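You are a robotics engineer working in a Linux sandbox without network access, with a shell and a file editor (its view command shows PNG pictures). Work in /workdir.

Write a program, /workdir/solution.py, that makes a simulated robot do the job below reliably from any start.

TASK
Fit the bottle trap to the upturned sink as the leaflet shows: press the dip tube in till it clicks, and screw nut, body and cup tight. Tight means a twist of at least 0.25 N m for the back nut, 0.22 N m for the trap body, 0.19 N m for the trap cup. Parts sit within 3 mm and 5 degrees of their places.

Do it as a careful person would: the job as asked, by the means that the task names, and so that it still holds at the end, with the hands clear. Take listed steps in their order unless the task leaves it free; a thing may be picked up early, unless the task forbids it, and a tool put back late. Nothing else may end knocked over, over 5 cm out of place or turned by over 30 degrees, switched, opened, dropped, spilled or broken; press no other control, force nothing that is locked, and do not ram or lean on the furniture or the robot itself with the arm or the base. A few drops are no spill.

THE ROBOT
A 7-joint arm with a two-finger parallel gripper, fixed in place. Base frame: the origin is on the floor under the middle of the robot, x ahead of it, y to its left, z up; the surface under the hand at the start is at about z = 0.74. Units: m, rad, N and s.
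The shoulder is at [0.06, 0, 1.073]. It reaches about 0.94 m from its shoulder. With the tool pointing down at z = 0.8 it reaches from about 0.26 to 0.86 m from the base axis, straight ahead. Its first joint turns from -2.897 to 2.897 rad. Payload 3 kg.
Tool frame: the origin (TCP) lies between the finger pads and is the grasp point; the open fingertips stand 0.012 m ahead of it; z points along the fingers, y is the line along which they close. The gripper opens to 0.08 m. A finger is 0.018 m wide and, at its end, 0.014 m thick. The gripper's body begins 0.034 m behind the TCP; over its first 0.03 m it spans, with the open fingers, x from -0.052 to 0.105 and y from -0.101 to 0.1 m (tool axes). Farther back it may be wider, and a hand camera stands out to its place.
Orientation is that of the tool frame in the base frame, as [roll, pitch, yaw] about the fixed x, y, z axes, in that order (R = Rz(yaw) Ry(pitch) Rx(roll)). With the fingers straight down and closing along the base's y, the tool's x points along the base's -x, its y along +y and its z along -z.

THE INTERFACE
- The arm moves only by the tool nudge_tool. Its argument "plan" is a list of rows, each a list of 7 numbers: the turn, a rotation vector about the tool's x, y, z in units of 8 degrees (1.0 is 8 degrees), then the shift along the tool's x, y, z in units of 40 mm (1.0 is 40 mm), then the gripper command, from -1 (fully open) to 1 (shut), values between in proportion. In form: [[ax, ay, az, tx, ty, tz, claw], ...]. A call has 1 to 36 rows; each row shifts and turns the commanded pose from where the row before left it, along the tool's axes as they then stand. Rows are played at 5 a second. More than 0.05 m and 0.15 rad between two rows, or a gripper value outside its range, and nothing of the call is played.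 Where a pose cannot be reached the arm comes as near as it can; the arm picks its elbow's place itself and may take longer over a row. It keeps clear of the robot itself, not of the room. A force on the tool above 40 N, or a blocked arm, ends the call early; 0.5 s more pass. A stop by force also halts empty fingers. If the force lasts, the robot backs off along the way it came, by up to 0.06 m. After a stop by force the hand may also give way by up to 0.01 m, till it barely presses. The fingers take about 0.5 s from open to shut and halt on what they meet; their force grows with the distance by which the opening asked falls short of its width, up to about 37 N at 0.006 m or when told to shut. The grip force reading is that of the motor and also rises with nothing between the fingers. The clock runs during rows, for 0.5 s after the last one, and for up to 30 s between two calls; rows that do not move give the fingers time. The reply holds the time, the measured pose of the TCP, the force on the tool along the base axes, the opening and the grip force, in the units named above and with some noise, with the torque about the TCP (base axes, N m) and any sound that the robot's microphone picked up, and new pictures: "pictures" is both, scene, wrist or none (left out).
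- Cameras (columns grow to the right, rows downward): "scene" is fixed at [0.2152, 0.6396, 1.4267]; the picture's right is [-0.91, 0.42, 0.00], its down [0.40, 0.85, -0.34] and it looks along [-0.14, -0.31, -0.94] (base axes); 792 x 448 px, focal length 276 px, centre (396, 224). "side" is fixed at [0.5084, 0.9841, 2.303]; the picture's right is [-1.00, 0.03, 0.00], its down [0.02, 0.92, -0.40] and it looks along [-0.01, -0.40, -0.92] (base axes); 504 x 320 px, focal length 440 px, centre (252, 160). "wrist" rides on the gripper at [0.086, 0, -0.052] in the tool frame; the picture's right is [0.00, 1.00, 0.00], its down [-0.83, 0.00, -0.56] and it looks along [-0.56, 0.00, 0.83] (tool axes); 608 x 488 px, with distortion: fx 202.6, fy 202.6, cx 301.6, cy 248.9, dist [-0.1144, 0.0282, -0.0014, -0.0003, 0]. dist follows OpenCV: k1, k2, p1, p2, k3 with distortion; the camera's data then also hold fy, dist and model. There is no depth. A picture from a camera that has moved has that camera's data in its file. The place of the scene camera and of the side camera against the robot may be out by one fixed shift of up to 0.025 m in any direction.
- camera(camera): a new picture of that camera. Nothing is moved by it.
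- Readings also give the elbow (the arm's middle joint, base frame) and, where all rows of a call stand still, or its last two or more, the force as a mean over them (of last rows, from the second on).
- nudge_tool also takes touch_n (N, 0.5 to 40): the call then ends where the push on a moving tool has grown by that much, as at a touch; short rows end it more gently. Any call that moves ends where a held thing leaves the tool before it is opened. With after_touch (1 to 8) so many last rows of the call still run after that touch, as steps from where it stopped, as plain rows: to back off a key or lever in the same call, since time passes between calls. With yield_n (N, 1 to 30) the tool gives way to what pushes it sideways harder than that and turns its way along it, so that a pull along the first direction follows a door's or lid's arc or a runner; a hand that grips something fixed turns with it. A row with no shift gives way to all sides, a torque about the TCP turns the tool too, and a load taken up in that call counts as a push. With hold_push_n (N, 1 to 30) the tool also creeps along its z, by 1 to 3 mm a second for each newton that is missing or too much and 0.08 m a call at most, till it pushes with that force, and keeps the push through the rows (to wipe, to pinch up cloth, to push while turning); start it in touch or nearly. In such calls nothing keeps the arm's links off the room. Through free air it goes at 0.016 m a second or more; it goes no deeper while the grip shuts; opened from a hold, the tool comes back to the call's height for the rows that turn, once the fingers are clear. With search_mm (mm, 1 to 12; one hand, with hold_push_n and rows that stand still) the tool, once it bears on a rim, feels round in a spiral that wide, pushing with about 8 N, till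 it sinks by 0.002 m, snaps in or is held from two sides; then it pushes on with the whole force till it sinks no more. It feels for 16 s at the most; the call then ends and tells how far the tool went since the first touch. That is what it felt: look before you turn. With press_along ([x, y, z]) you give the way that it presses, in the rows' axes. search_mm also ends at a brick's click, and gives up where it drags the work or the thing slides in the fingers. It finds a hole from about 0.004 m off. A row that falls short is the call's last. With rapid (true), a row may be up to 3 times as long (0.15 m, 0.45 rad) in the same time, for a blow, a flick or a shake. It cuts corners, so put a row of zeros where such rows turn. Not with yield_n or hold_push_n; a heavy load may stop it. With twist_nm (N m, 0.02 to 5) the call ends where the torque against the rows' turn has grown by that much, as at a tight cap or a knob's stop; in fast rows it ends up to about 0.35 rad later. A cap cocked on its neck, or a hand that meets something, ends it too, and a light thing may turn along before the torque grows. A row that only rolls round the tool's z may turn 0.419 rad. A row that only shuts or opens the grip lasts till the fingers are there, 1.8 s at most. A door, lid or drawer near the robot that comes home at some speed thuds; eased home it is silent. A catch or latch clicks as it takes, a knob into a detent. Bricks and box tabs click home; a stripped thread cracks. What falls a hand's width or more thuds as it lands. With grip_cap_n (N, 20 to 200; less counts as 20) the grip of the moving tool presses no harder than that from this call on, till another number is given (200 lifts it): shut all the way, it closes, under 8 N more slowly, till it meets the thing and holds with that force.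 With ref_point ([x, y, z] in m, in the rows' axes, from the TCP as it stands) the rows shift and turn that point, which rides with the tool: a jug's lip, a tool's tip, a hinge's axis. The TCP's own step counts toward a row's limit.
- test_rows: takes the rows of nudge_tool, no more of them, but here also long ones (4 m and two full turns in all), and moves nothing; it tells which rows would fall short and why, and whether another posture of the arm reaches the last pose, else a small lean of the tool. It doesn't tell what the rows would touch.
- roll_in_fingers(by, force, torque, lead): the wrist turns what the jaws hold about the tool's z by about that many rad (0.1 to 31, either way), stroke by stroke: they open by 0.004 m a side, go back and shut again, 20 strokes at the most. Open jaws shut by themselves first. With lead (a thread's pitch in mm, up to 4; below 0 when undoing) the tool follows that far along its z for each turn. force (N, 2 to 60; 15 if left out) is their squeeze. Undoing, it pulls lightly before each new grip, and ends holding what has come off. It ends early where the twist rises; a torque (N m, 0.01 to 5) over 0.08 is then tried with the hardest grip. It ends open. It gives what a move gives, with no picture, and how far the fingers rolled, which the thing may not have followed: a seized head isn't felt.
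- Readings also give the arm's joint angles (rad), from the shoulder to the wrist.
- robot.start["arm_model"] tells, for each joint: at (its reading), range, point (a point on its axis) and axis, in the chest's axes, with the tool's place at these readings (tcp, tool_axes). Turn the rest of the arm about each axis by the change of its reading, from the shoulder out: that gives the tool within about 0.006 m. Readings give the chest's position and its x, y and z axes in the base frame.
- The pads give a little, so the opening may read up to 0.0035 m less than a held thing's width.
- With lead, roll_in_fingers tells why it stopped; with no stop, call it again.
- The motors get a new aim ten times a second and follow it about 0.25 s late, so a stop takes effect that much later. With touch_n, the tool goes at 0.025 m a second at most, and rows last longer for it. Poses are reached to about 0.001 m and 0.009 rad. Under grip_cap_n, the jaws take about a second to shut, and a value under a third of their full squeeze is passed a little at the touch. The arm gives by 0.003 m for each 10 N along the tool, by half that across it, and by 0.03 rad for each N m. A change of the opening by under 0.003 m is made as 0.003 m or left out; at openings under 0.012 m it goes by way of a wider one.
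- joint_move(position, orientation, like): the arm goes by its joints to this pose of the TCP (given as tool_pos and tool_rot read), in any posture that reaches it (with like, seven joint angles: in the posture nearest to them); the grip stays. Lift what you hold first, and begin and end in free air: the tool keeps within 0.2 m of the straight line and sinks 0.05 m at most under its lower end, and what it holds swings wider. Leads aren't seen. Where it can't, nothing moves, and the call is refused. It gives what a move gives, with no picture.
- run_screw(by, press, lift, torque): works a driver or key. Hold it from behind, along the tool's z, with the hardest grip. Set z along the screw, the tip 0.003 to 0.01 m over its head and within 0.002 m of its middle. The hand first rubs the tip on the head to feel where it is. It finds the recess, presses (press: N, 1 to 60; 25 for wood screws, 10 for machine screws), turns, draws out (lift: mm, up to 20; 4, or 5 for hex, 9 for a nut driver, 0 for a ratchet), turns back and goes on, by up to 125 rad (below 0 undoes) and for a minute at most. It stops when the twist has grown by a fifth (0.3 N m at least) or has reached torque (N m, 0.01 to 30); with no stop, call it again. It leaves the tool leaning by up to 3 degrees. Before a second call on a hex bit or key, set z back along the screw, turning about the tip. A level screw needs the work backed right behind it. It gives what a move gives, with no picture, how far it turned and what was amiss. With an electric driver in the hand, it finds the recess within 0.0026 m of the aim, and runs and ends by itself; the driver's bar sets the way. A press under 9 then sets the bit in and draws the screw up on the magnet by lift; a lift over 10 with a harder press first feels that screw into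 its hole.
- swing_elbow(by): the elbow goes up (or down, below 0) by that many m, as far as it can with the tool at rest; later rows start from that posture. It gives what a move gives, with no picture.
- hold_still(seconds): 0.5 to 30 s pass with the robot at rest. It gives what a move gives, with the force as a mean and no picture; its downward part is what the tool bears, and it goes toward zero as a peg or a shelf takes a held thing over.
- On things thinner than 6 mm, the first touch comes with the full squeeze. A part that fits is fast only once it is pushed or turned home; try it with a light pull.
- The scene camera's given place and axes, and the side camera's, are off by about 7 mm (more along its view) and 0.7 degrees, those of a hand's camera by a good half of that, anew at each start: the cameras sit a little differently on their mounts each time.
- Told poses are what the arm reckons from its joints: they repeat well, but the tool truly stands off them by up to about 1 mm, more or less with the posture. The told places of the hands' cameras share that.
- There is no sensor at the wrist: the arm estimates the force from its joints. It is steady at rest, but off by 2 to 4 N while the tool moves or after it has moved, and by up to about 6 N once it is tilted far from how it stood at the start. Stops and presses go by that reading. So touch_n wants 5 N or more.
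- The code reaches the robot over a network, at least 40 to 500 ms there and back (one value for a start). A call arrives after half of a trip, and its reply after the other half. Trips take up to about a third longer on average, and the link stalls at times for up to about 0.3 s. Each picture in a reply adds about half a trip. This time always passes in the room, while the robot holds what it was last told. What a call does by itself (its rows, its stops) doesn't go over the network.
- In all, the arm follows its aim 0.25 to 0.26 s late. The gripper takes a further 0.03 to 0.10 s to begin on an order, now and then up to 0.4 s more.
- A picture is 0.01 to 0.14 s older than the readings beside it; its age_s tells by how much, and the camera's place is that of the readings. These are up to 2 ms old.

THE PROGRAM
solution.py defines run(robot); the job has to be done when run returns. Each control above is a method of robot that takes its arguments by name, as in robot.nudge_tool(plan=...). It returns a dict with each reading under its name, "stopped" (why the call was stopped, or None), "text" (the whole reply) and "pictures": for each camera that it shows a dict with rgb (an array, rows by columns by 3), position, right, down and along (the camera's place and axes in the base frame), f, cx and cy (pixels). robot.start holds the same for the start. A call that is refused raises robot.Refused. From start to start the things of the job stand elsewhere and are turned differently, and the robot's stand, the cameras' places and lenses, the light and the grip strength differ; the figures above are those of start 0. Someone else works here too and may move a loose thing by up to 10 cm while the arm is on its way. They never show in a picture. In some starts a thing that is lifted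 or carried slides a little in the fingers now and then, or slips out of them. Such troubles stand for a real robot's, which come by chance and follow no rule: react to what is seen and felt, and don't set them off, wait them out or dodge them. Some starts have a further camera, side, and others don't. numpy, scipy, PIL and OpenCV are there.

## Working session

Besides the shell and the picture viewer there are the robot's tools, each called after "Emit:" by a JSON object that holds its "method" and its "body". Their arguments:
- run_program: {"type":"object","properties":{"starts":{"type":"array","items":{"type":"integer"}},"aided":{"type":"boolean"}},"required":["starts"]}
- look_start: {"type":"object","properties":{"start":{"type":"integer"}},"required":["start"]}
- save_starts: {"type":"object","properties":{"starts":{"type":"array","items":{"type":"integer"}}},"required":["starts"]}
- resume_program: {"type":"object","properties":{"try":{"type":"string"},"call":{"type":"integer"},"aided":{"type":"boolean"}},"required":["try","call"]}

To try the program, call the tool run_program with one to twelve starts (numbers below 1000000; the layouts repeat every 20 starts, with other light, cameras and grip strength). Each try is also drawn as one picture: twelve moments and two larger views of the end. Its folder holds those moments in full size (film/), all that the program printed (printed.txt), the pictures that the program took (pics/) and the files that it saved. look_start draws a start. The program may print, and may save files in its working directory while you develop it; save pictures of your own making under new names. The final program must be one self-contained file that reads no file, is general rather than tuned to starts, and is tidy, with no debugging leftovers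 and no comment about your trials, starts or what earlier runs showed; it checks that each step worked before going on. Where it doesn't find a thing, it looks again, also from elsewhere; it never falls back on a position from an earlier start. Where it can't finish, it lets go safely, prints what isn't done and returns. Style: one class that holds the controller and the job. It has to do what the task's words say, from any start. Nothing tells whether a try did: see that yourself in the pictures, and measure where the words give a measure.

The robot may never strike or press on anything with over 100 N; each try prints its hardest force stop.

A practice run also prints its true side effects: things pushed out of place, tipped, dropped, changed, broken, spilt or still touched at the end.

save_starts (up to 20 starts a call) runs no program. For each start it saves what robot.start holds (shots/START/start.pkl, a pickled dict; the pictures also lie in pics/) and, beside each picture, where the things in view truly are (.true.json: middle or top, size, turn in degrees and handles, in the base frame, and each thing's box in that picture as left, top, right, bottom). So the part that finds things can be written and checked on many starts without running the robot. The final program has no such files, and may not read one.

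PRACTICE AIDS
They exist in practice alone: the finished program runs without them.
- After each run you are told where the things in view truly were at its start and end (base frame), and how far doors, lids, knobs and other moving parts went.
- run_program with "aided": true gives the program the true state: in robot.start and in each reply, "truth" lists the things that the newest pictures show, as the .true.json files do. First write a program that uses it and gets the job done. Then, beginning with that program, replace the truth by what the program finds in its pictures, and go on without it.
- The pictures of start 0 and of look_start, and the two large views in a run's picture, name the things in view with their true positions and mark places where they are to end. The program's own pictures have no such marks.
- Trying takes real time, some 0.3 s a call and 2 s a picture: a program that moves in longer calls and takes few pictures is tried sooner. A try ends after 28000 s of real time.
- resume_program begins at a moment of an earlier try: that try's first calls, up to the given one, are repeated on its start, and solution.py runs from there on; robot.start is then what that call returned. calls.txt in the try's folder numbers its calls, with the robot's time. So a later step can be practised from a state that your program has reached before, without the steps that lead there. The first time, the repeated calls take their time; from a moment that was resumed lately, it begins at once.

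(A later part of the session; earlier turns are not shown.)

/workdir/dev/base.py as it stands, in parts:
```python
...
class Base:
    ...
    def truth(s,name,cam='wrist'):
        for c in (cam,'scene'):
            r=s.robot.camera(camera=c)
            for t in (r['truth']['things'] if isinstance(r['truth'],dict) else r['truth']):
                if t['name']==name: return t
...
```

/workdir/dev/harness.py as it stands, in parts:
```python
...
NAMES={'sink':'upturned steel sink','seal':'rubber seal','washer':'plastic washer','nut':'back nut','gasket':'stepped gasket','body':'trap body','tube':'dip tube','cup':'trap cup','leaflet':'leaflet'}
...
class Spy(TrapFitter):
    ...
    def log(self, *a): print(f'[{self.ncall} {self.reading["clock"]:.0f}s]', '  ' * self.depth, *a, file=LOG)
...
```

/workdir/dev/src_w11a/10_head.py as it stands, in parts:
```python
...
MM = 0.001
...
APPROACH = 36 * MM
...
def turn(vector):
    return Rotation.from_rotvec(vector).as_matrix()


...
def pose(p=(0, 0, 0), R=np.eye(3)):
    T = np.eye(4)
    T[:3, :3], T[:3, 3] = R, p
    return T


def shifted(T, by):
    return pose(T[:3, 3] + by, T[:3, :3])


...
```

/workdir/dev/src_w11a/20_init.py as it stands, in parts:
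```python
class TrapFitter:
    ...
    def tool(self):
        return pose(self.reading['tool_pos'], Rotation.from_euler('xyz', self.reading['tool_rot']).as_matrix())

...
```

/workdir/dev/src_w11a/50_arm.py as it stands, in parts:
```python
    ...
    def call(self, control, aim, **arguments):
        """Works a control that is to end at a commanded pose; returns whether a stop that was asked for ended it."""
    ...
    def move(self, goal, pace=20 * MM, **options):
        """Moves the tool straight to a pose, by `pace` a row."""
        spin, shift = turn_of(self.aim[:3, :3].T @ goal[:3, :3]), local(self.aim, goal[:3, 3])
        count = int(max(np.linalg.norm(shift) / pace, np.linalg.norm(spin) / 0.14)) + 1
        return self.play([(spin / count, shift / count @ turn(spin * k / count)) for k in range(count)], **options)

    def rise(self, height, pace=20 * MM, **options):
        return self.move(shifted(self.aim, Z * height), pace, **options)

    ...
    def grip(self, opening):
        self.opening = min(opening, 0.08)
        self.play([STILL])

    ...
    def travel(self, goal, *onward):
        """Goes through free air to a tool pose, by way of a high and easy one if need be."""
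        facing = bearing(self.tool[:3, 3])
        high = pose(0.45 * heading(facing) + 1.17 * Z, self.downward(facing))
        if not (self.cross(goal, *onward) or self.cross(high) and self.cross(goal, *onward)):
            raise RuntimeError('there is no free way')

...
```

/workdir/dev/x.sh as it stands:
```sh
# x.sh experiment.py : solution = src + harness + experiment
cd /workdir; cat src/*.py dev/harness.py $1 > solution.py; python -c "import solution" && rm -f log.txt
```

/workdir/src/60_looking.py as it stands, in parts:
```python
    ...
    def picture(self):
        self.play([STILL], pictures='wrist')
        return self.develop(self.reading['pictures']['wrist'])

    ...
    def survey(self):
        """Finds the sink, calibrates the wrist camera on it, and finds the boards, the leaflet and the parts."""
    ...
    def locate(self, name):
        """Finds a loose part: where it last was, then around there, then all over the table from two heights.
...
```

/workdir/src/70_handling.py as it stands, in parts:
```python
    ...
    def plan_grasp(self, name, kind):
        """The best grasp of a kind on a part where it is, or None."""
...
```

Emit:
{"method": "run_program", "body": {"starts": [1,3,5,9,11,13,16,19], "aided": true}}

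```text
start 1: the program ran to its end; ended at 1941 s after 726 calls; force stops 0; side effects: tr tube on the floor; picture: runs/050_start1/film.png
truly, at the start (base frame, m): upturned steel sink middle [0.382, 0.369, 0.807], turned 142.0 degrees; rubber seal middle [0.246, 0.601, 0.762], turned -46.0 degrees; plastic washer middle [0.17, 0.681, 0.762], turned -46.0 degrees; stepped gasket middle [0.12, 0.592, 0.757], turned -108.0 degrees; back nut middle [0.168, 0.794, 0.756], turned 81.0 degrees; trap body middle [0.844, 0.218, 0.771], turned 3.0 degrees; dip tube middle [0.575, 0.177, 0.765], turned 63.0 degrees; trap cup middle [0.695, 0.176, 0.778], turned 64.0 degrees; parts board middle [0.632, 0.189, 0.761], turned -44.0 degrees
truly, at the end (base frame, m): upturned steel sink middle [0.382, 0.369, 0.807], turned 142.0 degrees; rubber seal middle [0.239, 0.608, 0.762], turned -49.0 degrees; plastic washer middle [0.189, 0.533, 0.754], turned 167.0 degrees; stepped gasket middle [0.135, 0.591, 0.757], turned 177.0 degrees; back nut middle [0.165, 0.806, 0.755], turned 86.0 degrees; trap body middle [0.844, 0.218, 0.771], turned 3.0 degrees; trap cup middle [0.695, 0.176, 0.778], turned 64.0 degrees; parts board middle [0.192, 0.64, 0.75], turned -49.0 degrees
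gasket 0 calls 28 - 42 OK gasket at [120.5 591.6 799. ] tilt 0.1 err [ 0.5 -0.4  0. ] true tilt 0
gasket 1 calls 46 - 68 OK gasket at [193.4 565.2 798.7] tilt 0.0 err [-0.6  0.2  0.7] true tilt 0
gasket 2 calls 72 - 118 OK gasket at [154.4 591.9 798.5] tilt 0.1 err [-0.6 -0.1  0.5] true tilt 0
gasket 3 calls 122 - 148 OK gasket at [291.6 470.2 790.8] tilt 11.4 err [0.6 0.2 0.8] true tilt 12
washer 0 calls 158 - 171 OK washer at [170.  680.4 801.5] tilt 0.1 err [ 0.   0.4 -0.5] true tilt 0
washer 1 calls 175 - 200 OK washer at [346.3 409.1 864. ] tilt 15.3 err [ 0.3 -0.9 -0. ] true tilt 15
washer 2 calls 205 - 230 OK washer at [284.5 489.8 783.2] tilt 4.3 err [-0.5 -0.2 -0.8] true tilt 4
washer 3 calls 235 - 256 OK washer at [285.7 506.9 788.1] tilt 14.6 err [ 0.7 -0.1 -0.9] true tilt 166
tube 0 calls 266 - 283 OK tube at [633.8 -69.8 859. ] tilt 79.4 err [-0.2  0.2  0. ] true tilt 80
    tube trouble: the tube cannot be reached where it lies 348
    tube trouble: the fingers missed the tube 430
    tube trouble: the fingers missed the tube 512
    tube trouble: the fingers missed the tube 589
    tube trouble: the fingers missed the tube 658
    tube trouble: the tube is not where it was 724
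tube 1 calls 287 - 726 FAILED 
calls 726 real 3163

start 3: the program ran to its end; ended at 1941 s after 732 calls; force stops 0; side effects: tr cup on the floor; picture: runs/050_start3/film.png
truly, at the start (base frame, m): upturned steel sink middle [0.513, 0.371, 0.807], turned -41.0 degrees; rubber seal middle [0.326, 0.552, 0.762], turned -51.0 degrees; plastic washer middle [0.257, 0.638, 0.762], turned -51.0 degrees; stepped gasket middle [0.189, 0.577, 0.757], turned -38.0 degrees; back nut middle [0.312, 0.438, 0.757], turned 35.0 degrees; trap body middle [0.936, 0.147, 0.77], turned -64.0 degrees; dip tube middle [0.647, 0.189, 0.765], turned -42.0 degrees; trap cup middle [0.821, 0.216, 0.778], turned -11.0 degrees; parts board middle [0.28, 0.586, 0.75], turned -51.0 degrees
truly, at the end (base frame, m): upturned steel sink middle [0.513, 0.371, 0.807], turned -41.0 degrees; rubber seal middle [0.326, 0.552, 0.762], turned -51.0 degrees; plastic washer middle [0.257, 0.638, 0.762], turned -51.0 degrees; stepped gasket middle [0.222, 0.539, 0.757], turned 112.0 degrees; back nut middle [0.269, 0.481, 0.759], turned -90.0 degrees; trap body middle [0.936, 0.147, 0.77], turned -64.0 degrees; dip tube middle [0.65, 0.185, 0.764], turned -43.0 degrees; parts board middle [0.28, 0.586, 0.75], turned -51.0 degrees
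gasket 0 calls 28 - 42 OK gasket at [188.3 577.  800.1] tilt 0.1 err [-0.7  0.   0.1] true tilt 0
gasket 1 calls 46 - 69 OK gasket at [389.2 448.6 787.1] tilt 0.3 err [0.2 0.6 0.1] true tilt 0
gasket 2 calls 74 - 126 OK gasket at [216.  516.2 799. ] tilt 0.3 err [-1.   0.2  1. ] true tilt 0
    gasket trouble: the gasket is not where it was 176
gasket 3 calls 130 - 251 OK gasket at [223.6 520.4 798.7] tilt 2.8 err [-0.4  0.4  0.7] true tilt 0
nut 0 calls 259 - 271 OK nut at [312.2 439.  797. ] tilt 22.1 err [ 0.2  0.  -0. ] true tilt 23
nut 1 calls 275 - 299 OK nut at [391.3 413.1 806.9] tilt 55.0 err [-0.7  1.1 -0.1] true tilt 55
nut 2 calls 304 - 328 OK nut at [458.9 394.  868.3] tilt 15.3 err [-0.1  1.  -0.7] true tilt 15
nut 3 calls 333 - 357 OK nut at [350.6 421.8 786.3] tilt 0.1 err [-0.4  0.8  0.3] true tilt 0
cup 0 calls 365 - 380 OK cup at [821.9 215.7 818.7] tilt 0.1 err [ 0.9 -0.3  0.7] true tilt 0
cup 1 calls 385 - 435 OK cup at [702.4  67.1 819. ] tilt 0.2 err [ 0.4 -0.9  0. ] true tilt 0
    cup trouble: the cup is not where it was 489
    cup trouble: the cup is not where it was 535
    cup trouble: the cup is not where it was 583
    cup trouble: the cup is not where it was 621
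    cup trouble: the cup is not where it was 675
    cup trouble: the fingers missed the cup 730
cup 2 calls 439 - 732 FAILED 
calls 732 real 2217

start 5: the program ran to its end; ended at 1129 s after 407 calls; force stops 3, the hardest at 40 N; side effects: tr body on the floor; tr body was dropped, not set down; picture: runs/050_start5/film.png
truly, at the start (base frame, m): upturned steel sink middle [0.455, 0.368, 0.807], turned 126.0 degrees; rubber seal middle [0.288, 0.592, 0.762], turned -44.0 degrees; plastic washer middle [0.209, 0.669, 0.762], turned -44.0 degrees; stepped gasket middle [0.162, 0.593, 0.757], turned -137.0 degrees; back nut middle [0.228, 0.788, 0.759], turned -104.0 degrees; trap body middle [0.644, 0.18, 0.777], turned 86.0 degrees; dip tube middle [0.696, 0.302, 0.765], turned -40.0 degrees; trap cup middle [0.77, 0.211, 0.778], turned -175.0 degrees; parts board middle [0.238, 0.62, 0.75], turned -44.0 degrees; leaflet middle [0.624, 0.678, 0.873], turned -31.0 degrees
truly, at the end (base frame, m): upturned steel sink middle [0.455, 0.368, 0.807], turned 126.0 degrees; rubber seal middle [0.288, 0.592, 0.762], turned -45.0 degrees; plastic washer middle [0.209, 0.669, 0.762], turned -45.0 degrees; stepped gasket middle [0.359, 0.433, 0.763], turned -138.0 degrees; back nut middle [0.228, 0.788, 0.759], turned -104.0 degrees; trap body middle [0.784, -0.152, 0.026], turned 55.0 degrees; dip tube middle [0.715, 0.315, 0.764], turned 156.0 degrees; trap cup middle [0.77, 0.211, 0.778], turned -175.0 degrees; parts board middle [0.238, 0.62, 0.75], turned -45.0 degrees; leaflet middle [0.624, 0.678, 0.873], turned -31.0 degrees
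    gasket trouble: stopped in row 1: the force on the tool passed its limit at 40 N (the  38
gasket 0 calls 28 - 54 OK gasket at [161.1 592.3 799.1] tilt 0.1 err [-0.9 -0.7  1.1] true tilt 0
    gasket trouble: stopped in row 1: the force on the tool passed its limit at 40 N (the  76
gasket 1 calls 58 - 92 OK gasket at [317.5 473.  787.1] tilt 0.1 err [-0.5  0.   1.1] true tilt 1
    gasket trouble: stopped in row 1: the force on the tool passed its limit at 40 N (the  115
gasket 2 calls 96 - 132 OK gasket at [352.2 447.8 791.3] tilt 15.1 err [ 0.2 -0.2  0.3] true tilt 16
    LookupError('the gasket is not to be found') 201
gasket 3 calls 137 - 201 FAILED 
body 0 calls 201 - 238 OK body at [635.3 138.6 840.5] tilt 0.2 err [0.3 0.6 0.5] true tilt 0
body 1 calls 242 - 291 OK body at [635.3 173.5 840.5] tilt 0.2 err [ 0.3 -0.5  0.5] true tilt 0
body 2 calls 295 - 339 OK body at [577.4 152.7 839.8] tilt 0.1 err [-0.6 -0.3 -0.2] true tilt 0
    LookupError('the body is not to be found') 407
body 3 calls 343 - 407 FAILED 
calls 407 real 1848

start 9: the program ran to its end; ended at 1861 s after 715 calls; force stops 1, the hardest at 40 N; side effects: tr tube on the floor; picture: runs/050_start9/film.png
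truly, at the start (base frame, m): upturned steel sink middle [0.394, 0.44, 0.807], turned -47.0 degrees; rubber seal middle [0.201, 0.597, 0.762], turned -51.0 degrees; plastic washer middle [0.132, 0.683, 0.762], turned -51.0 degrees; stepped gasket middle [0.182, 0.734, 0.757], turned 54.0 degrees; back nut middle [0.302, 0.634, 0.759], turned -71.0 degrees; trap body middle [0.513, 0.237, 0.775], turned -9.0 degrees; dip tube middle [0.648, 0.248, 0.765], turned 106.0 degrees; trap cup middle [0.767, 0.205, 0.778], turned -17.0 degrees; parts board middle [0.155, 0.63, 0.75], turned -51.0 degrees
truly, at the end (base frame, m): upturned steel sink middle [0.394, 0.44, 0.807], turned -47.0 degrees; rubber seal middle [0.201, 0.597, 0.762], turned -51.0 degrees; plastic washer middle [0.132, 0.683, 0.762], turned -51.0 degrees; stepped gasket middle [0.64, 0.118, 0.757], turned -89.0 degrees; back nut middle [0.302, 0.634, 0.759], turned -71.0 degrees; trap body middle [0.513, 0.237, 0.775], turned -9.0 degrees; dip tube middle [-0.333, 0.264, 0.012], turned -79.0 degrees; trap cup middle [0.767, 0.205, 0.778], turned -17.0 degrees; parts board middle [0.155, 0.63, 0.75], turned -51.0 degrees
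    gasket trouble: stopped in row 1: the force on the tool passed its limit at 40 N (the  38
gasket 0 calls 28 - 55 OK gasket at [182.9 734.8 799.5] tilt 0.0 err [-0.1  0.8  1.5] true tilt 0
    gasket trouble: stopped in row 3: the held thing left the tool; the commanded pose is  84
gasket 1 calls 59 - 100 OK gasket at [358.  475.9 865.8] tilt 0.1 err [ 2.  -1.1 -0.2] true tilt 0
gasket 2 calls 106 - 133 OK gasket at [364.3 468.2 873.5] tilt 21.4 err [-0.7 -5.8  2.5] true tilt 27
gasket 3 calls 138 - 165 OK gasket at [349.4 488.5 865.6] tilt 12.6 err [0.4 0.5 0.6] true tilt 12
tube 0 calls 176 - 240 OK tube at [558.1 377.  859.1] tilt 79.2 err [0.1 0.  1.1] true tilt 79
tube 1 calls 244 - 269 OK tube at [559.9 378.1 865.8] tilt 71.1 err [-0.1  1.1  0.8] true tilt 71
tube 2 calls 273 - 323 OK tube at [146.7 389.2 865.7] tilt 71.2 err [0.7 0.2 0.7] true tilt 71
    tube trouble: the tube is not where it was 400
    tube trouble: the tube is not where it was 491
    tube trouble: the tube is not where it was 501
    tube trouble: the tube is not where it was 573
    tube trouble: the tube is not where it was 643
    tube trouble: the tube is not where it was 713
tube 3 calls 327 - 715 FAILED 
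calls 715 real 1897

start 11: the program ran to its end; ended at 974 s after 439 calls; force stops 0; side effects: none; picture: runs/050_start11/film.png
truly, at the start (base frame, m): upturned steel sink middle [0.383, 0.415, 0.807], turned -52.0 degrees; rubber seal middle [0.23, 0.605, 0.762], turned -45.0 degrees; plastic washer middle [0.152, 0.682, 0.762], turned -45.0 degrees; stepped gasket middle [0.098, 0.598, 0.757], turned -86.0 degrees; back nut middle [0.12, 0.77, 0.756], turned -79.0 degrees; trap body middle [0.573, 0.228, 0.777], turned 58.0 degrees; dip tube middle [0.761, 0.121, 0.764], turned -170.0 degrees; trap cup middle [0.68, 0.131, 0.778], turned -115.0 degrees; leaflet middle [0.648, 0.561, 0.873], turned -48.0 degrees; parts board middle [0.639, 0.171, 0.761], turned -41.0 degrees
truly, at the end (base frame, m): upturned steel sink middle [0.383, 0.415, 0.807], turned -52.0 degrees; rubber seal middle [0.308, 0.433, 0.819], turned 18.0 degrees; plastic washer middle [0.234, 0.687, 0.754], turned -155.0 degrees; back nut middle [0.12, 0.771, 0.756], turned -79.0 degrees; trap body middle [0.573, 0.228, 0.777], turned 58.0 degrees; dip tube middle [0.761, 0.121, 0.764], turned -170.0 degrees; trap cup middle [0.68, 0.131, 0.778], turned -115.0 degrees; parts board middle [0.18, 0.633, 0.75], turned -45.0 degrees; leaflet middle [0.648, 0.561, 0.873], turned -48.0 degrees
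gasket 0 calls 28 - 42 OK gasket at [ 97.2 598.1 799.2] tilt 0.2 err [-0.8  0.1  0.2] true tilt 0
gasket 1 calls 46 - 68 OK gasket at [196.5 537.  799.1] tilt 0.2 err [ 0.5 -0.   0.1] true tilt 0
gasket 2 calls 72 - 98 OK gasket at [151.1 562.  798.9] tilt 0.1 err [-0.9  0.  -0.1] true tilt 0
    gasket trouble: the gasket is not where it was 111
    gasket trouble: there is no free way 119
gasket 3 calls 102 - 158 OK gasket at [126.5 576.3 799. ] tilt 0.1 err [-0.5  0.3  0. ] true tilt 1
seal 0 calls 166 - 178 OK seal at [229.5 604.3 802. ] tilt 0.1 err [-0.5  0.3  0. ] true tilt 0
seal 1 calls 182 - 269 OK seal at [346.4 453.5 864.1] tilt 14.3 err [-2.6 -0.5 -1.9] true tilt 14
    seal trouble: the seal cannot be reached where it lies 290
    seal trouble: the seal cannot be reached where it lies 296
    seal trouble: the seal cannot be reached where it lies 302
    seal trouble: the seal cannot be reached where it lies 308
    seal trouble: the seal cannot be reached where it lies 314
    seal trouble: the seal cannot be reached where it lies 320
seal 2 calls 274 - 322 FAILED 
washer 0 calls 322 - 335 OK washer at [151.7 682.7 801.9] tilt 0.2 err [ 0.7  0.7 -0.1] true tilt 0
washer 1 calls 339 - 366 OK washer at [335.2 465.1 863. ] tilt 15.9 err [-0.8  0.1 -1. ] true tilt 16
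washer 2 calls 371 - 396 OK washer at [343.8 458.9 865.7] tilt 16.1 err [-0.2  0.9 -0.3] true tilt 16
washer 3 calls 401 - 428 OK washer at [346.6 460.  866.7] tilt 15.4 err [-0.4 -2.   1.7] true tilt 16
calls 439 real 1050

start 13: the program ran to its end; ended at 861 s after 461 calls; force stops 1, the hardest at 40 N; side effects: none; picture: runs/050_start13/film.png
truly, at the start (base frame, m): upturned steel sink middle [0.441, 0.226, 0.807], turned -72.0 degrees; rubber seal middle [0.265, 0.466, 0.762], turned -38.0 degrees; plastic washer middle [0.179, 0.534, 0.762], turned -38.0 degrees; stepped gasket middle [0.155, 0.464, 0.757], turned 29.0 degrees; back nut middle [0.346, 0.503, 0.759], turned 29.0 degrees; trap body middle [0.7, 0.087, 0.777], turned -141.0 degrees; dip tube middle [0.61, 0.051, 0.765], turned -96.0 degrees; trap cup middle [0.855, 0.025, 0.778], turned -68.0 degrees; parts board middle [0.213, 0.488, 0.75], turned -38.0 degrees
truly, at the end (base frame, m): upturned steel sink middle [0.441, 0.226, 0.807], turned -72.0 degrees; rubber seal middle [0.265, 0.466, 0.762], turned -39.0 degrees; plastic washer middle [0.108, 0.476, 0.754], turned -138.0 degrees; stepped gasket middle [0.705, -0.068, 0.757], turned 130.0 degrees; back nut middle [0.346, 0.504, 0.759], turned 29.0 degrees; trap body middle [0.715, 0.08, 0.777], turned -133.0 degrees; dip tube middle [0.61, 0.045, 0.764], turned -97.0 degrees; trap cup middle [0.261, 0.547, 0.778], turned 81.0 degrees; parts board middle [0.213, 0.488, 0.75], turned -38.0 degrees; leaflet middle [0.675, 0.516, 0.873], turned -40.0 degrees
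gasket 0 calls 28 - 42 OK gasket at [154.8 463.4 798.9] tilt 0.2 err [-0.2  0.4  0.9] true tilt 0
gasket 1 calls 46 - 97 OK gasket at [169.5 426.6 799.2] tilt 0.1 err [0.5 0.6 0.2] true tilt 0
    gasket trouble: stopped in row 1: the force on the tool passed its limit at 40 N (the  120
gasket 2 calls 101 - 136 OK gasket at [305. 327. 786.] tilt 0.3 err [0. 0. 1.] true tilt 0
gasket 3 calls 140 - 168 OK gasket at [413.4 251.2 897.5] tilt 26.0 err [ 0.4 -0.8  1.5] true tilt 28
washer 0 calls 179 - 192 OK washer at [180.2 534.5 801.7] tilt 0.2 err [ 0.2  0.5 -0.3] true tilt 0
washer 1 calls 196 - 221 OK washer at [330.6 344.8 782. ] tilt 0.4 err [ 0.6  0.8 -0. ] true tilt 178
washer 2 calls 225 - 250 OK washer at [337.1 384.9 782. ] tilt 0.4 err [ 0.1 -0.1  0. ] true tilt 0
washer 3 calls 254 - 274 OK washer at [362.  346.7 783.4] tilt 5.1 err [ 1.  -0.3 -0.6] true tilt 5
cup 0 calls 284 - 298 OK cup at [856.1  23.9 818.1] tilt 0.2 err [ 1.1 -0.1  0.1] true tilt 0
cup 1 calls 303 - 348 OK cup at [203.3 582.  823. ] tilt 8.1 err [-0.7 -0.  -0. ] true tilt 9
cup 2 calls 352 - 401 OK cup at [204.7 585.9 822.9] tilt 8.0 err [0.7 0.9 0.9] true tilt 9
cup 3 calls 405 - 451 OK cup at [204.7 581.7 822.4] tilt 7.8 err [-0.3 -0.3  0.4] true tilt 9
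calls 461 real 935

start 16: the program ran to its end; ended at 1686 s after 660 calls; force stops 0; side effects: tr tube is still touched; picture: runs/050_start16/film.png
truly, at the start (base frame, m): upturned steel sink middle [0.507, 0.326, 0.807], turned -49.0 degrees; rubber seal middle [0.358, 0.528, 0.762], turned -48.0 degrees; plastic washer middle [0.285, 0.611, 0.762], turned -48.0 degrees; stepped gasket middle [0.247, 0.542, 0.757], turned -98.0 degrees; back nut middle [0.459, 0.546, 0.759], turned -61.0 degrees; trap body middle [0.661, 0.193, 0.773], turned -72.0 degrees; dip tube middle [0.667, 0.082, 0.765], turned -81.0 degrees; trap cup middle [0.835, 0.161, 0.778], turned -31.0 degrees; parts board middle [0.31, 0.56, 0.75], turned -48.0 degrees
truly, at the end (base frame, m): upturned steel sink middle [0.507, 0.326, 0.807], turned -49.0 degrees; rubber seal middle [0.358, 0.528, 0.762], turned -48.0 degrees; plastic washer middle [0.285, 0.611, 0.762], turned -48.0 degrees; stepped gasket middle [0.255, 0.51, 0.757], turned -74.0 degrees; back nut middle [0.459, 0.546, 0.759], turned -61.0 degrees; trap body middle [0.661, 0.193, 0.774], turned -72.0 degrees; trap cup middle [0.835, 0.161, 0.778], turned -31.0 degrees; parts board middle [0.31, 0.56, 0.75], turned -48.0 degrees; leaflet middle [0.739, 0.562, 0.873], turned -47.0 degrees
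gasket 0 calls 28 - 42 OK gasket at [247.1 542.  798.8] tilt 0.1 err [1.1 0.  0.8] true tilt 0
    gasket trouble: the gasket is not seen in the hand 85
gasket 1 calls 46 - 110 OK gasket at [254.7 505.6 799.1] tilt 0.3 err [0.7 0.6 1.1] true tilt 0
    throw: the held thing left the tool; the commanded pose is now the 
gasket 2 calls 113 - 127 OK gasket at [262.  501.8 798.1] tilt 0.2 err [ 0.  -0.2  1.1] true tilt 1
gasket 3 calls 131 - 181 OK gasket at [250.2 548.7 799.5] tilt 0.3 err [ 0.2 -0.3  0.5] true tilt 0
    tube trouble: the held thing left the tool; the commanded pose is now the measured o 205
tube 0 calls 189 - 222 OK tube at [472.8 111.2 869.5] tilt 67.2 err [-1.2 -0.8  3.5] true tilt 63
    tube trouble: the tube is not where it was 300
    tube trouble: the tube is not where it was 372
    tube trouble: the fingers missed the tube 448
    tube trouble: the tube cannot be reached where it lies 518
    tube trouble: the tube cannot be reached where it lies 588
    tube trouble: the tube cannot be reached where it lies 658
tube 1 calls 226 - 660 FAILED 
calls 660 real 2701

start 19: the program ran to its end; ended at 1012 s after 504 calls; force stops 0; side effects: none; picture: runs/050_start19/film.png
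truly, at the start (base frame, m): upturned steel sink middle [0.48, 0.354, 0.807], turned -42.0 degrees; rubber seal middle [0.285, 0.509, 0.762], turned -53.0 degrees; plastic washer middle [0.22, 0.597, 0.762], turned -53.0 degrees; stepped gasket middle [0.331, 0.634, 0.757], turned 119.0 degrees; back nut middle [0.249, 0.418, 0.759], turned 170.0 degrees; trap body middle [0.614, 0.239, 0.77], turned 56.0 degrees; dip tube middle [0.676, 0.182, 0.764], turned -171.0 degrees; trap cup middle [0.834, 0.074, 0.778], turned 0.0 degrees; parts board middle [0.698, 0.107, 0.761], turned -48.0 degrees
truly, at the end (base frame, m): upturned steel sink middle [0.48, 0.354, 0.807], turned -42.0 degrees; rubber seal middle [0.593, 0.11, 0.754], turned 16.0 degrees; plastic washer middle [0.22, 0.597, 0.762], turned -53.0 degrees; stepped gasket middle [0.677, 0.019, 0.757], turned -24.0 degrees; back nut middle [0.249, 0.419, 0.759], turned 170.0 degrees; trap body middle [0.615, 0.239, 0.771], turned 56.0 degrees; dip tube middle [0.684, 0.188, 0.764], turned -163.0 degrees; trap cup middle [0.18, 0.499, 0.778], turned 154.0 degrees; parts board middle [0.24, 0.544, 0.75], turned -53.0 degrees
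gasket 0 calls 28 - 43 OK gasket at [331.3 634.2 797.1] tilt 0.2 err [-0.7  2.2 -0.9] true tilt 1
gasket 1 calls 47 - 69 OK gasket at [405.  460.1 792.6] tilt 16.4 err [-0.  -0.9  1.6] true tilt 16
gasket 2 calls 74 - 100 OK gasket at [451.1 414.3 867.4] tilt 12.6 err [ 2.1 -0.7  2.4] true tilt 12
gasket 3 calls 104 - 157 OK gasket at [675.5  18.  799. ] tilt 0.1 err [-0.5  1.   0. ] true tilt 0
seal 0 calls 165 - 179 OK seal at [286.3 507.6 802.7] tilt 0.2 err [-0.7  0.6 -0.3] true tilt 1
seal 1 calls 183 - 203 OK seal at [366.1 444.2 791.4] tilt 9.7 err [ 0.1 -0.8 -0.6] true tilt 9
seal 2 calls 208 - 228 OK seal at [351.3 440.7 789.2] tilt 9.3 err [-0.7 -0.3 -0.8] true tilt 168
seal 3 calls 233 - 258 OK seal at [434.1 371.6 866.4] tilt 13.9 err [ 1.1 -0.4  0.4] true tilt 166
    cup trouble: stopped in row 6: the held thing left the tool; the commanded pose is  281
cup 0 calls 269 - 297 OK cup at [834.9  74.6 818.1] tilt 0.1 err [-0.1 -0.4 -0.9] true tilt 0
cup 1 calls 301 - 324 OK cup at [642.3 155.7 818.1] tilt 0.2 err [ 0.3 -0.3  0.1] true tilt 0
cup 2 calls 329 - 427 OK cup at [730.6 134.1 818.8] tilt 0.1 err [-0.4 -0.9 -0.2] true tilt 0
cup 3 calls 431 - 496 OK cup at [320.8 547.9 823.1] tilt 8.1 err [-1.2 -1.1  0.1] true tilt 10
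calls 504 real 1106
```

```bash
cd /workdir; for s in 5 9 13; do echo == $s; grep -B3 -A0 'passed its limit' runs/050_start$s/log.txt | grep -E '\. (nudge|joint)' | sed 's/ q [-0-9. ]*/ /' | cut -c1-260; done; echo; awk -F'[][ ]' '$2>=38 && $2<=54' runs/050_start5/log.txt | sed 's/ q [-0-9. ]*/ /' | cut -c1-150 | grep -v '< match' | tail -14
```

```text
== 5
[35 80s]      . nudge 1 {'pictures': 'wrist'} p [161.9 592.8 803.6] e [-0.2  0.2 -0.4] F [0.6 0.  0.2] tz 0.10 op 56.2 
[36 83s]      . nudge 11 {'touch_n': 8} p [161.9 592.6 771.3] e [ 0.2  0.  -0.7] F [ 1.1  0.  -0.1] tz 0.11 op 56.2 
[37 84s]      . nudge 4 {'touch_n': 8} p [161.6 592.6 768.3] e [-0.1  0.   0.3] F [ 1.2  0.1 -0.2] tz 0.11 op 56.2 
[38 85s]      . nudge 1  p [161.4 592.5 769. ] e [0. 0. 0.] F [-0.5 -0.5  2.5] tz 0.11 op 28.9 stopped in row 1: the force on the tool passed its limit at 40 N (the readings are from after the stop); the commanded pose is now the measured one 
[73 151s]      . nudge 1 {'pictures': 'wrist'} p [309.4 482.3 792.6] e [0.2 0.4 0.4] F [0.4 0.2 1.7] tz 0.13 op 56.2 
[74 154s]      . nudge 11 {'touch_n': 8} p [316.5 473.9 761.4] e [-0.  -0.1 -0.7] F [ 1.1 -0.6  0.8] tz 0.20 op 56.2 
[75 155s]      . nudge 5 {'touch_n': 8} p [317.3 473.5 758.4] e [-0.2  0.4  0. ] F [ 0.7 -0.6  0.8] tz 0.27 op 56.2 
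[76 156s]      . nudge 1  p [317.  473.8 759.1] e [0. 0. 0.] F [ 0.5 -0.2  0.7] tz 0.09 op 33.5 stopped in row 1: the force on the tool passed its limit at 40 N (the readings are from after the stop); the commanded pose is now the measured one 
[112 222s]      . nudge 1 {'pictures': 'wrist'} p [341.5 454.1 793.6] e [ 0.4 -0.4 -0.4] F [-0.1  0.8  0.7] tz 0.13 op 56.2 
[113 225s]      . nudge 11 {'touch_n': 8} p [348.7 450.4 763.4] e [0.1 0.4 0.2] F [-0.4 -0.1  1.7] tz 0.13 op 56.2 
[114 227s]      . nudge 5 {'touch_n': 8} p [349.4 450.1 759.6] e [-0.1  0.7  0.2] F [-0.3  0.3  2. ] tz 0.09 op 56.2 ARMROOM 12  
[115 228s]      . nudge 1  p [349.  450.2 760. ] e [0. 0. 0.] F [-0.4 -0.4  2.1] tz 0.20 op 33.5 stopped in row 1: the force on the tool passed its limit at 40 N (the readings are from after the stop); the commanded pose is now the measured one 
== 9
[35 98s]      . nudge 1 {'pictures': 'wrist'} p [182.4 734.4 804. ] e [-0.3 -0.2  0. ] F [ 0.9 -0.5  0.5] tz -0.05 op 56.0 
[36 102s]      . nudge 11 {'touch_n': 8} p [182.3 734.4 772.4] e [0.1 0.1 0.4] F [0.9 1.1 1.8] tz -0.08 op 56.0 
[37 104s]      . nudge 5 {'touch_n': 8} p [182.3 734.3 768. ] e [0.1 0.  0. ] F [1.  0.3 0.4] tz -0.02 op 56.0 
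[38 105s]      . nudge 1  p [182.3 734.6 768. ] e [0. 0. 0.] F [ 0.1 -0.2  0. ] tz -0.08 op 34.6 stopped in row 1: the force on the tool passed its limit at 40 N (the readings are from after the stop); the commanded pose is now the measured one 
== 13
[117 221s]      . nudge 1 {'pictures': 'wrist'} p [305.6 327.4 792.1] e [ 0.3 -0.2  0.1] F [0.5 0.1 1. ] tz -0.01 op 56.0 
[118 224s]      . nudge 11 {'touch_n': 8} p [304.9 327.5 760.1] e [0.2 0.3 0.1] F [-0.9  0.3  1.3] tz 0.08 op 56.0 
[119 225s]      . nudge 4 {'touch_n': 8} p [305.2 326.8 755.8] e [ 0.5 -0.4 -0.2] F [-0.3  0.3  1.3] tz 0.05 op 56.0 
[120 226s]      . nudge 1  p [305.2 327.  755.8] e [0. 0. 0.] F [-1.  0.  1.] tz 0.01 op 33.3 stopped in row 1: the force on the tool passed its limit at 40 N (the readings are from after the stop); the commanded pose is now the measured one 

[44 94s]    > pick gasket plan(cost 1.0 slant 0 h 16 op 56 skew 0)
[45 99s]      . nudge 1  p [169.1 584.4 886.4] e [-0.1  0.2 -0.3] F [ 0.1  0.3 -1.1] tz -0.08 op 54.6 
[46 102s]      . joint 0  p [161.  592.5 803.8] e [-0.3 -0.1 -0.2] F [0.  0.3 0.8] tz 0.06 op 54.6 
[47 103s]      . nudge 1 {'pictures': 'wrist'} p [161.2 592.5 803.8] e [-0.1 -0.1 -0.2] F [0.1 0.3 0.9] tz 0.05 op 54.6 
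[48 106s]      . nudge 11 {'touch_n': 8} p [161.2 592.6 772.5] e [-0.3  0.1  0.5] F [ 0.4 -0.1  1.1] tz 0.04 op 54.6 
[49 108s]      . nudge 4 {'touch_n': 8} p [161.  592.2 767.9] e [-0.5 -0.3 -0.1] F [ 0.8 -0.5  1.7] tz 0.05 op 54.6 
[50 109s]      . nudge 1  p [161.4 592.8 768.3] e [-0.1  0.3  0.3] F [ 0.5 -0.9  2.6] tz 0.10 op 28.1 
[51 110s]      . nudge 3  p [161.4 592.6 770.6] e [-0.1  0.1 -0.4] F [ 1.  -0.4  0.2] tz -0.02 op 28.1 
[52 112s]      . nudge 1  p [161.4 592.6 770.5] e [-0.1  0.1 -0.5] F [ 0.9 -0.4  0.4] tz -0.01 op 18.7 
[53 113s]      . nudge 5  p [161.2 592.2 811. ] e [-0.3 -0.3  0. ] F [-0.6 -0.4  0. ] tz -0.10 op 18.3 
[54 114s]      . nudge 1 {'pictures': 'wrist'} p [161.2 592.3 810.8] e [-0.3 -0.2 -0.2] F [-0.6 -0.6  0. ] tz -0.10 op 18.3 
[54 114s]      < check_load view = None gasket at [161.1 592.3 799.1] tilt 0.1 err [-0.9 -0.7  1.1] true tilt 0 load [ 0.1  0.  17.2] axis [  -0.    0
[54 114s]    < pick = None  (16s)
[54 114s]  < fetch = None  (27s)
```

```bash
cd /workdir; python - <<'E'
import re,glob,collections
res=collections.defaultdict(list)
for f in sorted(glob.glob('runs/0[345]*_*/log.txt')):
    L=open(f).read().split('\n'); 
    for i,l in enumerate(L):
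        if '> pick gasket' in l:
            sl=re.search(r'slant (\d+)',l); sl=sl[1] if sl else '?'
            seq=[]
            for k in L[i+1:i+40]:
                if '< pick' in k: break
                m=re.search(r'\. nudge (\d+) (\{.*?\})? ?p .* op (\S+) q',k)
                if m and m[1]=='1' and not m[2] and float(m[3])<42:
                    seq.append(f"{float(m[3]):.0f}"+('!' if 'limit' in k else 'L' if 'left' in k else ''))
            if seq: res[f[5:8]].append(('s'+sl+':' if sl!='0' else '')+'>'.join(seq))
for r,v in res.items(): print(r,' '.join(v))
E
```

```text
047 26>18 27>19 27>18 27>19 26>18 29>19 s10:28>18 27>18
048 28>19 28>18 27L 29>18 29>19 s20:29>18 29>18
049 26>18 s20:26>18 29L 27>18 26>18 27>18 28>18 27>19 s130:28>15 s130:27>14 s130:28>14 28>19 27>19
050 27>19 29>19 s140:26>17 28>18 s30:27>18 29>18 29>19 29>19 s58:28>19 28>19 29>18 s58:29>18 29>18 33! 28>18 s10:29>18 27>18 s150:28>14 s130:26>14 26>18 26>18 s130:28>18 26>18 29>18 s20:29>18 29>18 s64:29>18 28>18 27>18 s10:26>18 s120:26>18 29>18 s130:29>17 s130:27>18 s130:28>15 28>18 29! 28>19 s20:34! 27>18 34! s20:28>19 35! 29>19 s10:39>39 s10:39>19 s10:29>18 s10:29>19
```

```bash
cd /workdir; ls runs | cut -c1-3 | uniq -c | tr '\n' ' '; echo; grep -A12 '> pick gasket' runs/044_start24/log.txt | sed 's/ q [-0-9. ]*/ /' | cut -c1-150 | head -14; grep -n -B2 -A8 "gasket" dev/src_w10a/70_handling.py | sed -n 1,60p; grep -n "gasket" dev/src_w7a/*.py | head -20
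```

```text
      1 002       1 003       1 004       1 005       1 006       1 007       1 008       1 009       1 010       1 011       1 012       1 013       1 014       1 015       1 016       1 017       1 018       1 019       1 020       1 021       1 022       1 023       1 024       1 025       2 026       9 027       9 028       1 029       1 030       1 031       1 032       1 033       2 034       1 035       1 036       1 037       8 038       1 039       2 040       2 041       4 042       1 043       6 044       1 045       8 046       8 047       8 048       8 049       8 050 
102-                raise RuntimeError(f'the fingers met something beside the {name}')
103-            self.withdraw(0.8 * MM)
104:        if name == 'gasket':
105-            self.grip(0.7 * plan.width)
106-            self.rise(3 * MM, MM)
107-            T = shifted(T, 3 * MM * Z)
108-        self.grip(GRIPS[name][1] * MM)
109:        least = (0.25 if name == 'gasket' else 1) * plan.width - 5 * MM
110-        if not least < self.reading['opening'] < plan.width + 3 * MM + 0.01 * abs(plan.skew):
111-            self.grip(plan.opening)
112-            self.withdraw()
113-            raise RuntimeError(f'the fingers missed the {name}')
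114:        if name == 'gasket':
115-            spin = pose(R=turn(Z * (bearing(G[:3, 1]) - np.pi / 2)))
116-            T, G = T @ spin, spin.T @ G
117-        self.held, self.load = name, np.linalg.inv(G)
118-        self.load[[0, 2], 3] = (np.linalg.inv(self.tool) @ T)[[0, 2], 3]
119-        self.rise(max(TABLE + (HEIGHTS[name][0] + 20) * MM - T[2, 3], 0.02) if self.near_axis(name) else 0.04, 8 * MM)
120-        self.check_load(self.picture())
121-
122-    def release(self):
dev/src_w7a/10_head.py:23:    'gasket': [(11.5, 0), (15.5, 0), (16, 7.5), (20, 7.5), (20, 11), (11.5, 11)],
dev/src_w7a/10_head.py:34:PARTS = ('seal', 'washer', 'nut', 'gasket', 'body', 'tube', 'cup')
dev/src_w7a/10_head.py:42:SURE = {'sink': 0.45, 'seal': 0.5, 'washer': 0.5, 'nut': 0.45, 'gasket': 0.5, 'body': 0.3, 'tube': 0.28, 'cup': 0.35}
dev/src_w7a/10_head.py:50:    'gasket': ((-0.5, 0.75, -0.07), (0.4, 0.25, 0.15), 16),
dev/src_w7a/10_head.py:61:    'gasket': (40, 0, (4,)),
dev/src_w7a/10_head.py:72:    'gasket': (134, 132.5, 127),
dev/src_w7a/10_head.py:78:LAID_ON = ('seal', 'gasket')
dev/src_w7a/40_finding.py:52:        if name == 'gasket':
dev/src_w7a/40_finding.py:105:        unusual = name in ('nut', 'gasket', 'cup') and T[2, 2] < 0
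dev/src_w7a/60_looking.py:171:        if name == 'gasket':
dev/src_w7a/60_looking.py:172:            shape = 'held gasket'
dev/src_w7a/70_handling.py:97:        least = (0.25 if name == 'gasket' else 1) * plan.width - 5 * MM
dev/src_w7a/70_handling.py:102:        if name == 'gasket':
dev/src_w7a/80_job.py:35:        leans = {'seal': (12, 30, 48), 'washer': (12, 30, 48), 'nut': (15,), 'gasket': (12, 25)}.get(name, ())
dev/src_w7a/80_job.py:62:            started = aside < 2.5 * MM and tilt < 8 * DEG and (name == 'gasket' or T[2, 3] < self.axis(rim - 2)[2])
dev/src_w7a/80_job.py:152:        """Presses the gasket or the tube with the fingertips; returns whether it has gone home."""
dev/src_w7a/80_job.py:155:        self.stand_over(top + 10, 24 * MM if name == 'gasket' else 12 * MM, bearing(self.axis()))
dev/src_w7a/80_job.py:250:                    if name in ('seal', 'washer', 'gasket') and self.inspect(name) and name != 'gasket':
```

```bash
cd /workdir; cat > dev/e_close.py <<'E'

def run(robot):
    f = Spy(robot); f.survey(); f.locate('gasket'); rng = np.random.default_rng(int(robot.start['tool_pos'][0] * 1e4))
    plan = f.plan_grasp('gasket', 'fitting'); T = f.things['gasket']; goal = T @ plan.grasp
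    f.grip(0.056); f.travel(goal @ pose(-APPROACH * Z), goal); f.move(goal @ pose(-16 * MM * Z), 3 * MM)
    def claw(w): return float(np.clip(1 - w / 40, -1, 1))
    def rows(plan, dz, **k):
        try: f.call('nudge_tool', shifted(f.aim, dz * MM * Z), plan=plan, **k); return ''
        except RuntimeError as e: return '!' if 'limit' in str(e) else 'L'
    res = {}
    for n in range(60):
        v = 'ABCDE'[n % 5]
        f.picture(); t = f.truth.get(NAMES['gasket'])
        if t is None or t['tilt'] > 3: print('lost', t); break
        c = np.array(t['centre']); 
        g = pose([c[0] + rng.normal() * 0.4 * MM, c[1] + rng.normal() * 0.4 * MM, goal[2, 3] + rng.normal() * 0.4 * MM], turn(Z * rng.uniform(-0.3, 0.3)) @ goal[:3, :3])
        f.move(shifted(g, 16 * MM * Z)); f.move(g, 3 * MM)
        up = lambda dz, w: [0, 0, 0, 0, 0, -dz / 40, claw(w)]
        if v == 'A': r = rows([up(0, 28)], 0) + '-' + rows([up(1, 28)] * 3, 3) + '-' + rows([up(0, 0)], 0)
        if v == 'B': r = rows([up(0, w) for w in (46, 43, 40, 37, 34, 31, 28)], 0) + '-' + rows([up(1, 28)] * 3, 3) + '-' + rows([up(0, 0)], 0)
        if v == 'C': r = rows([up(0, 0)], 0, grip_cap_n=20) + '-' + rows([up(1, 0)] * 3, 3) + '-' + rows([up(0, 0)], 0, grip_cap_n=200)
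        if v == 'D': r = rows([up(0, 0)], 0, grip_cap_n=20) + '-' + rows([up(0, 0)], 0, grip_cap_n=200)
        if v == 'E': r = rows([up(0, w) for w in (46, 43, 40, 37)] + [up(0.4, w) for w in (34, 31, 28, 25, 22, 19, 16)] + [up(0, 0)], 2.8)
        f.opening = 0
        try:
            f.rise(10 * MM, 4 * MM); f.picture(); t = f.truth.get(NAMES['gasket']); z = (f.tool[2, 3] - t['centre'][2]) / MM
            r += f' {z:.0f}/{f.reading["opening"] / MM:.0f}'
            f.rise(c[2] + 0.5 * MM - t['centre'][2], 2 * MM)
        except RuntimeError as e: r += ' X'
        res.setdefault(v, []).append(r)
        try: f.grip(0.056)
        except RuntimeError as e: print('open', str(e)[:60])
        f.move(shifted(g, 16 * MM * Z), 4 * MM)
    for v, r in res.items(): print(v, ' | '.join(r))
E
sh dev/x.sh dev/e_close.py
```

```text
(no output)
```

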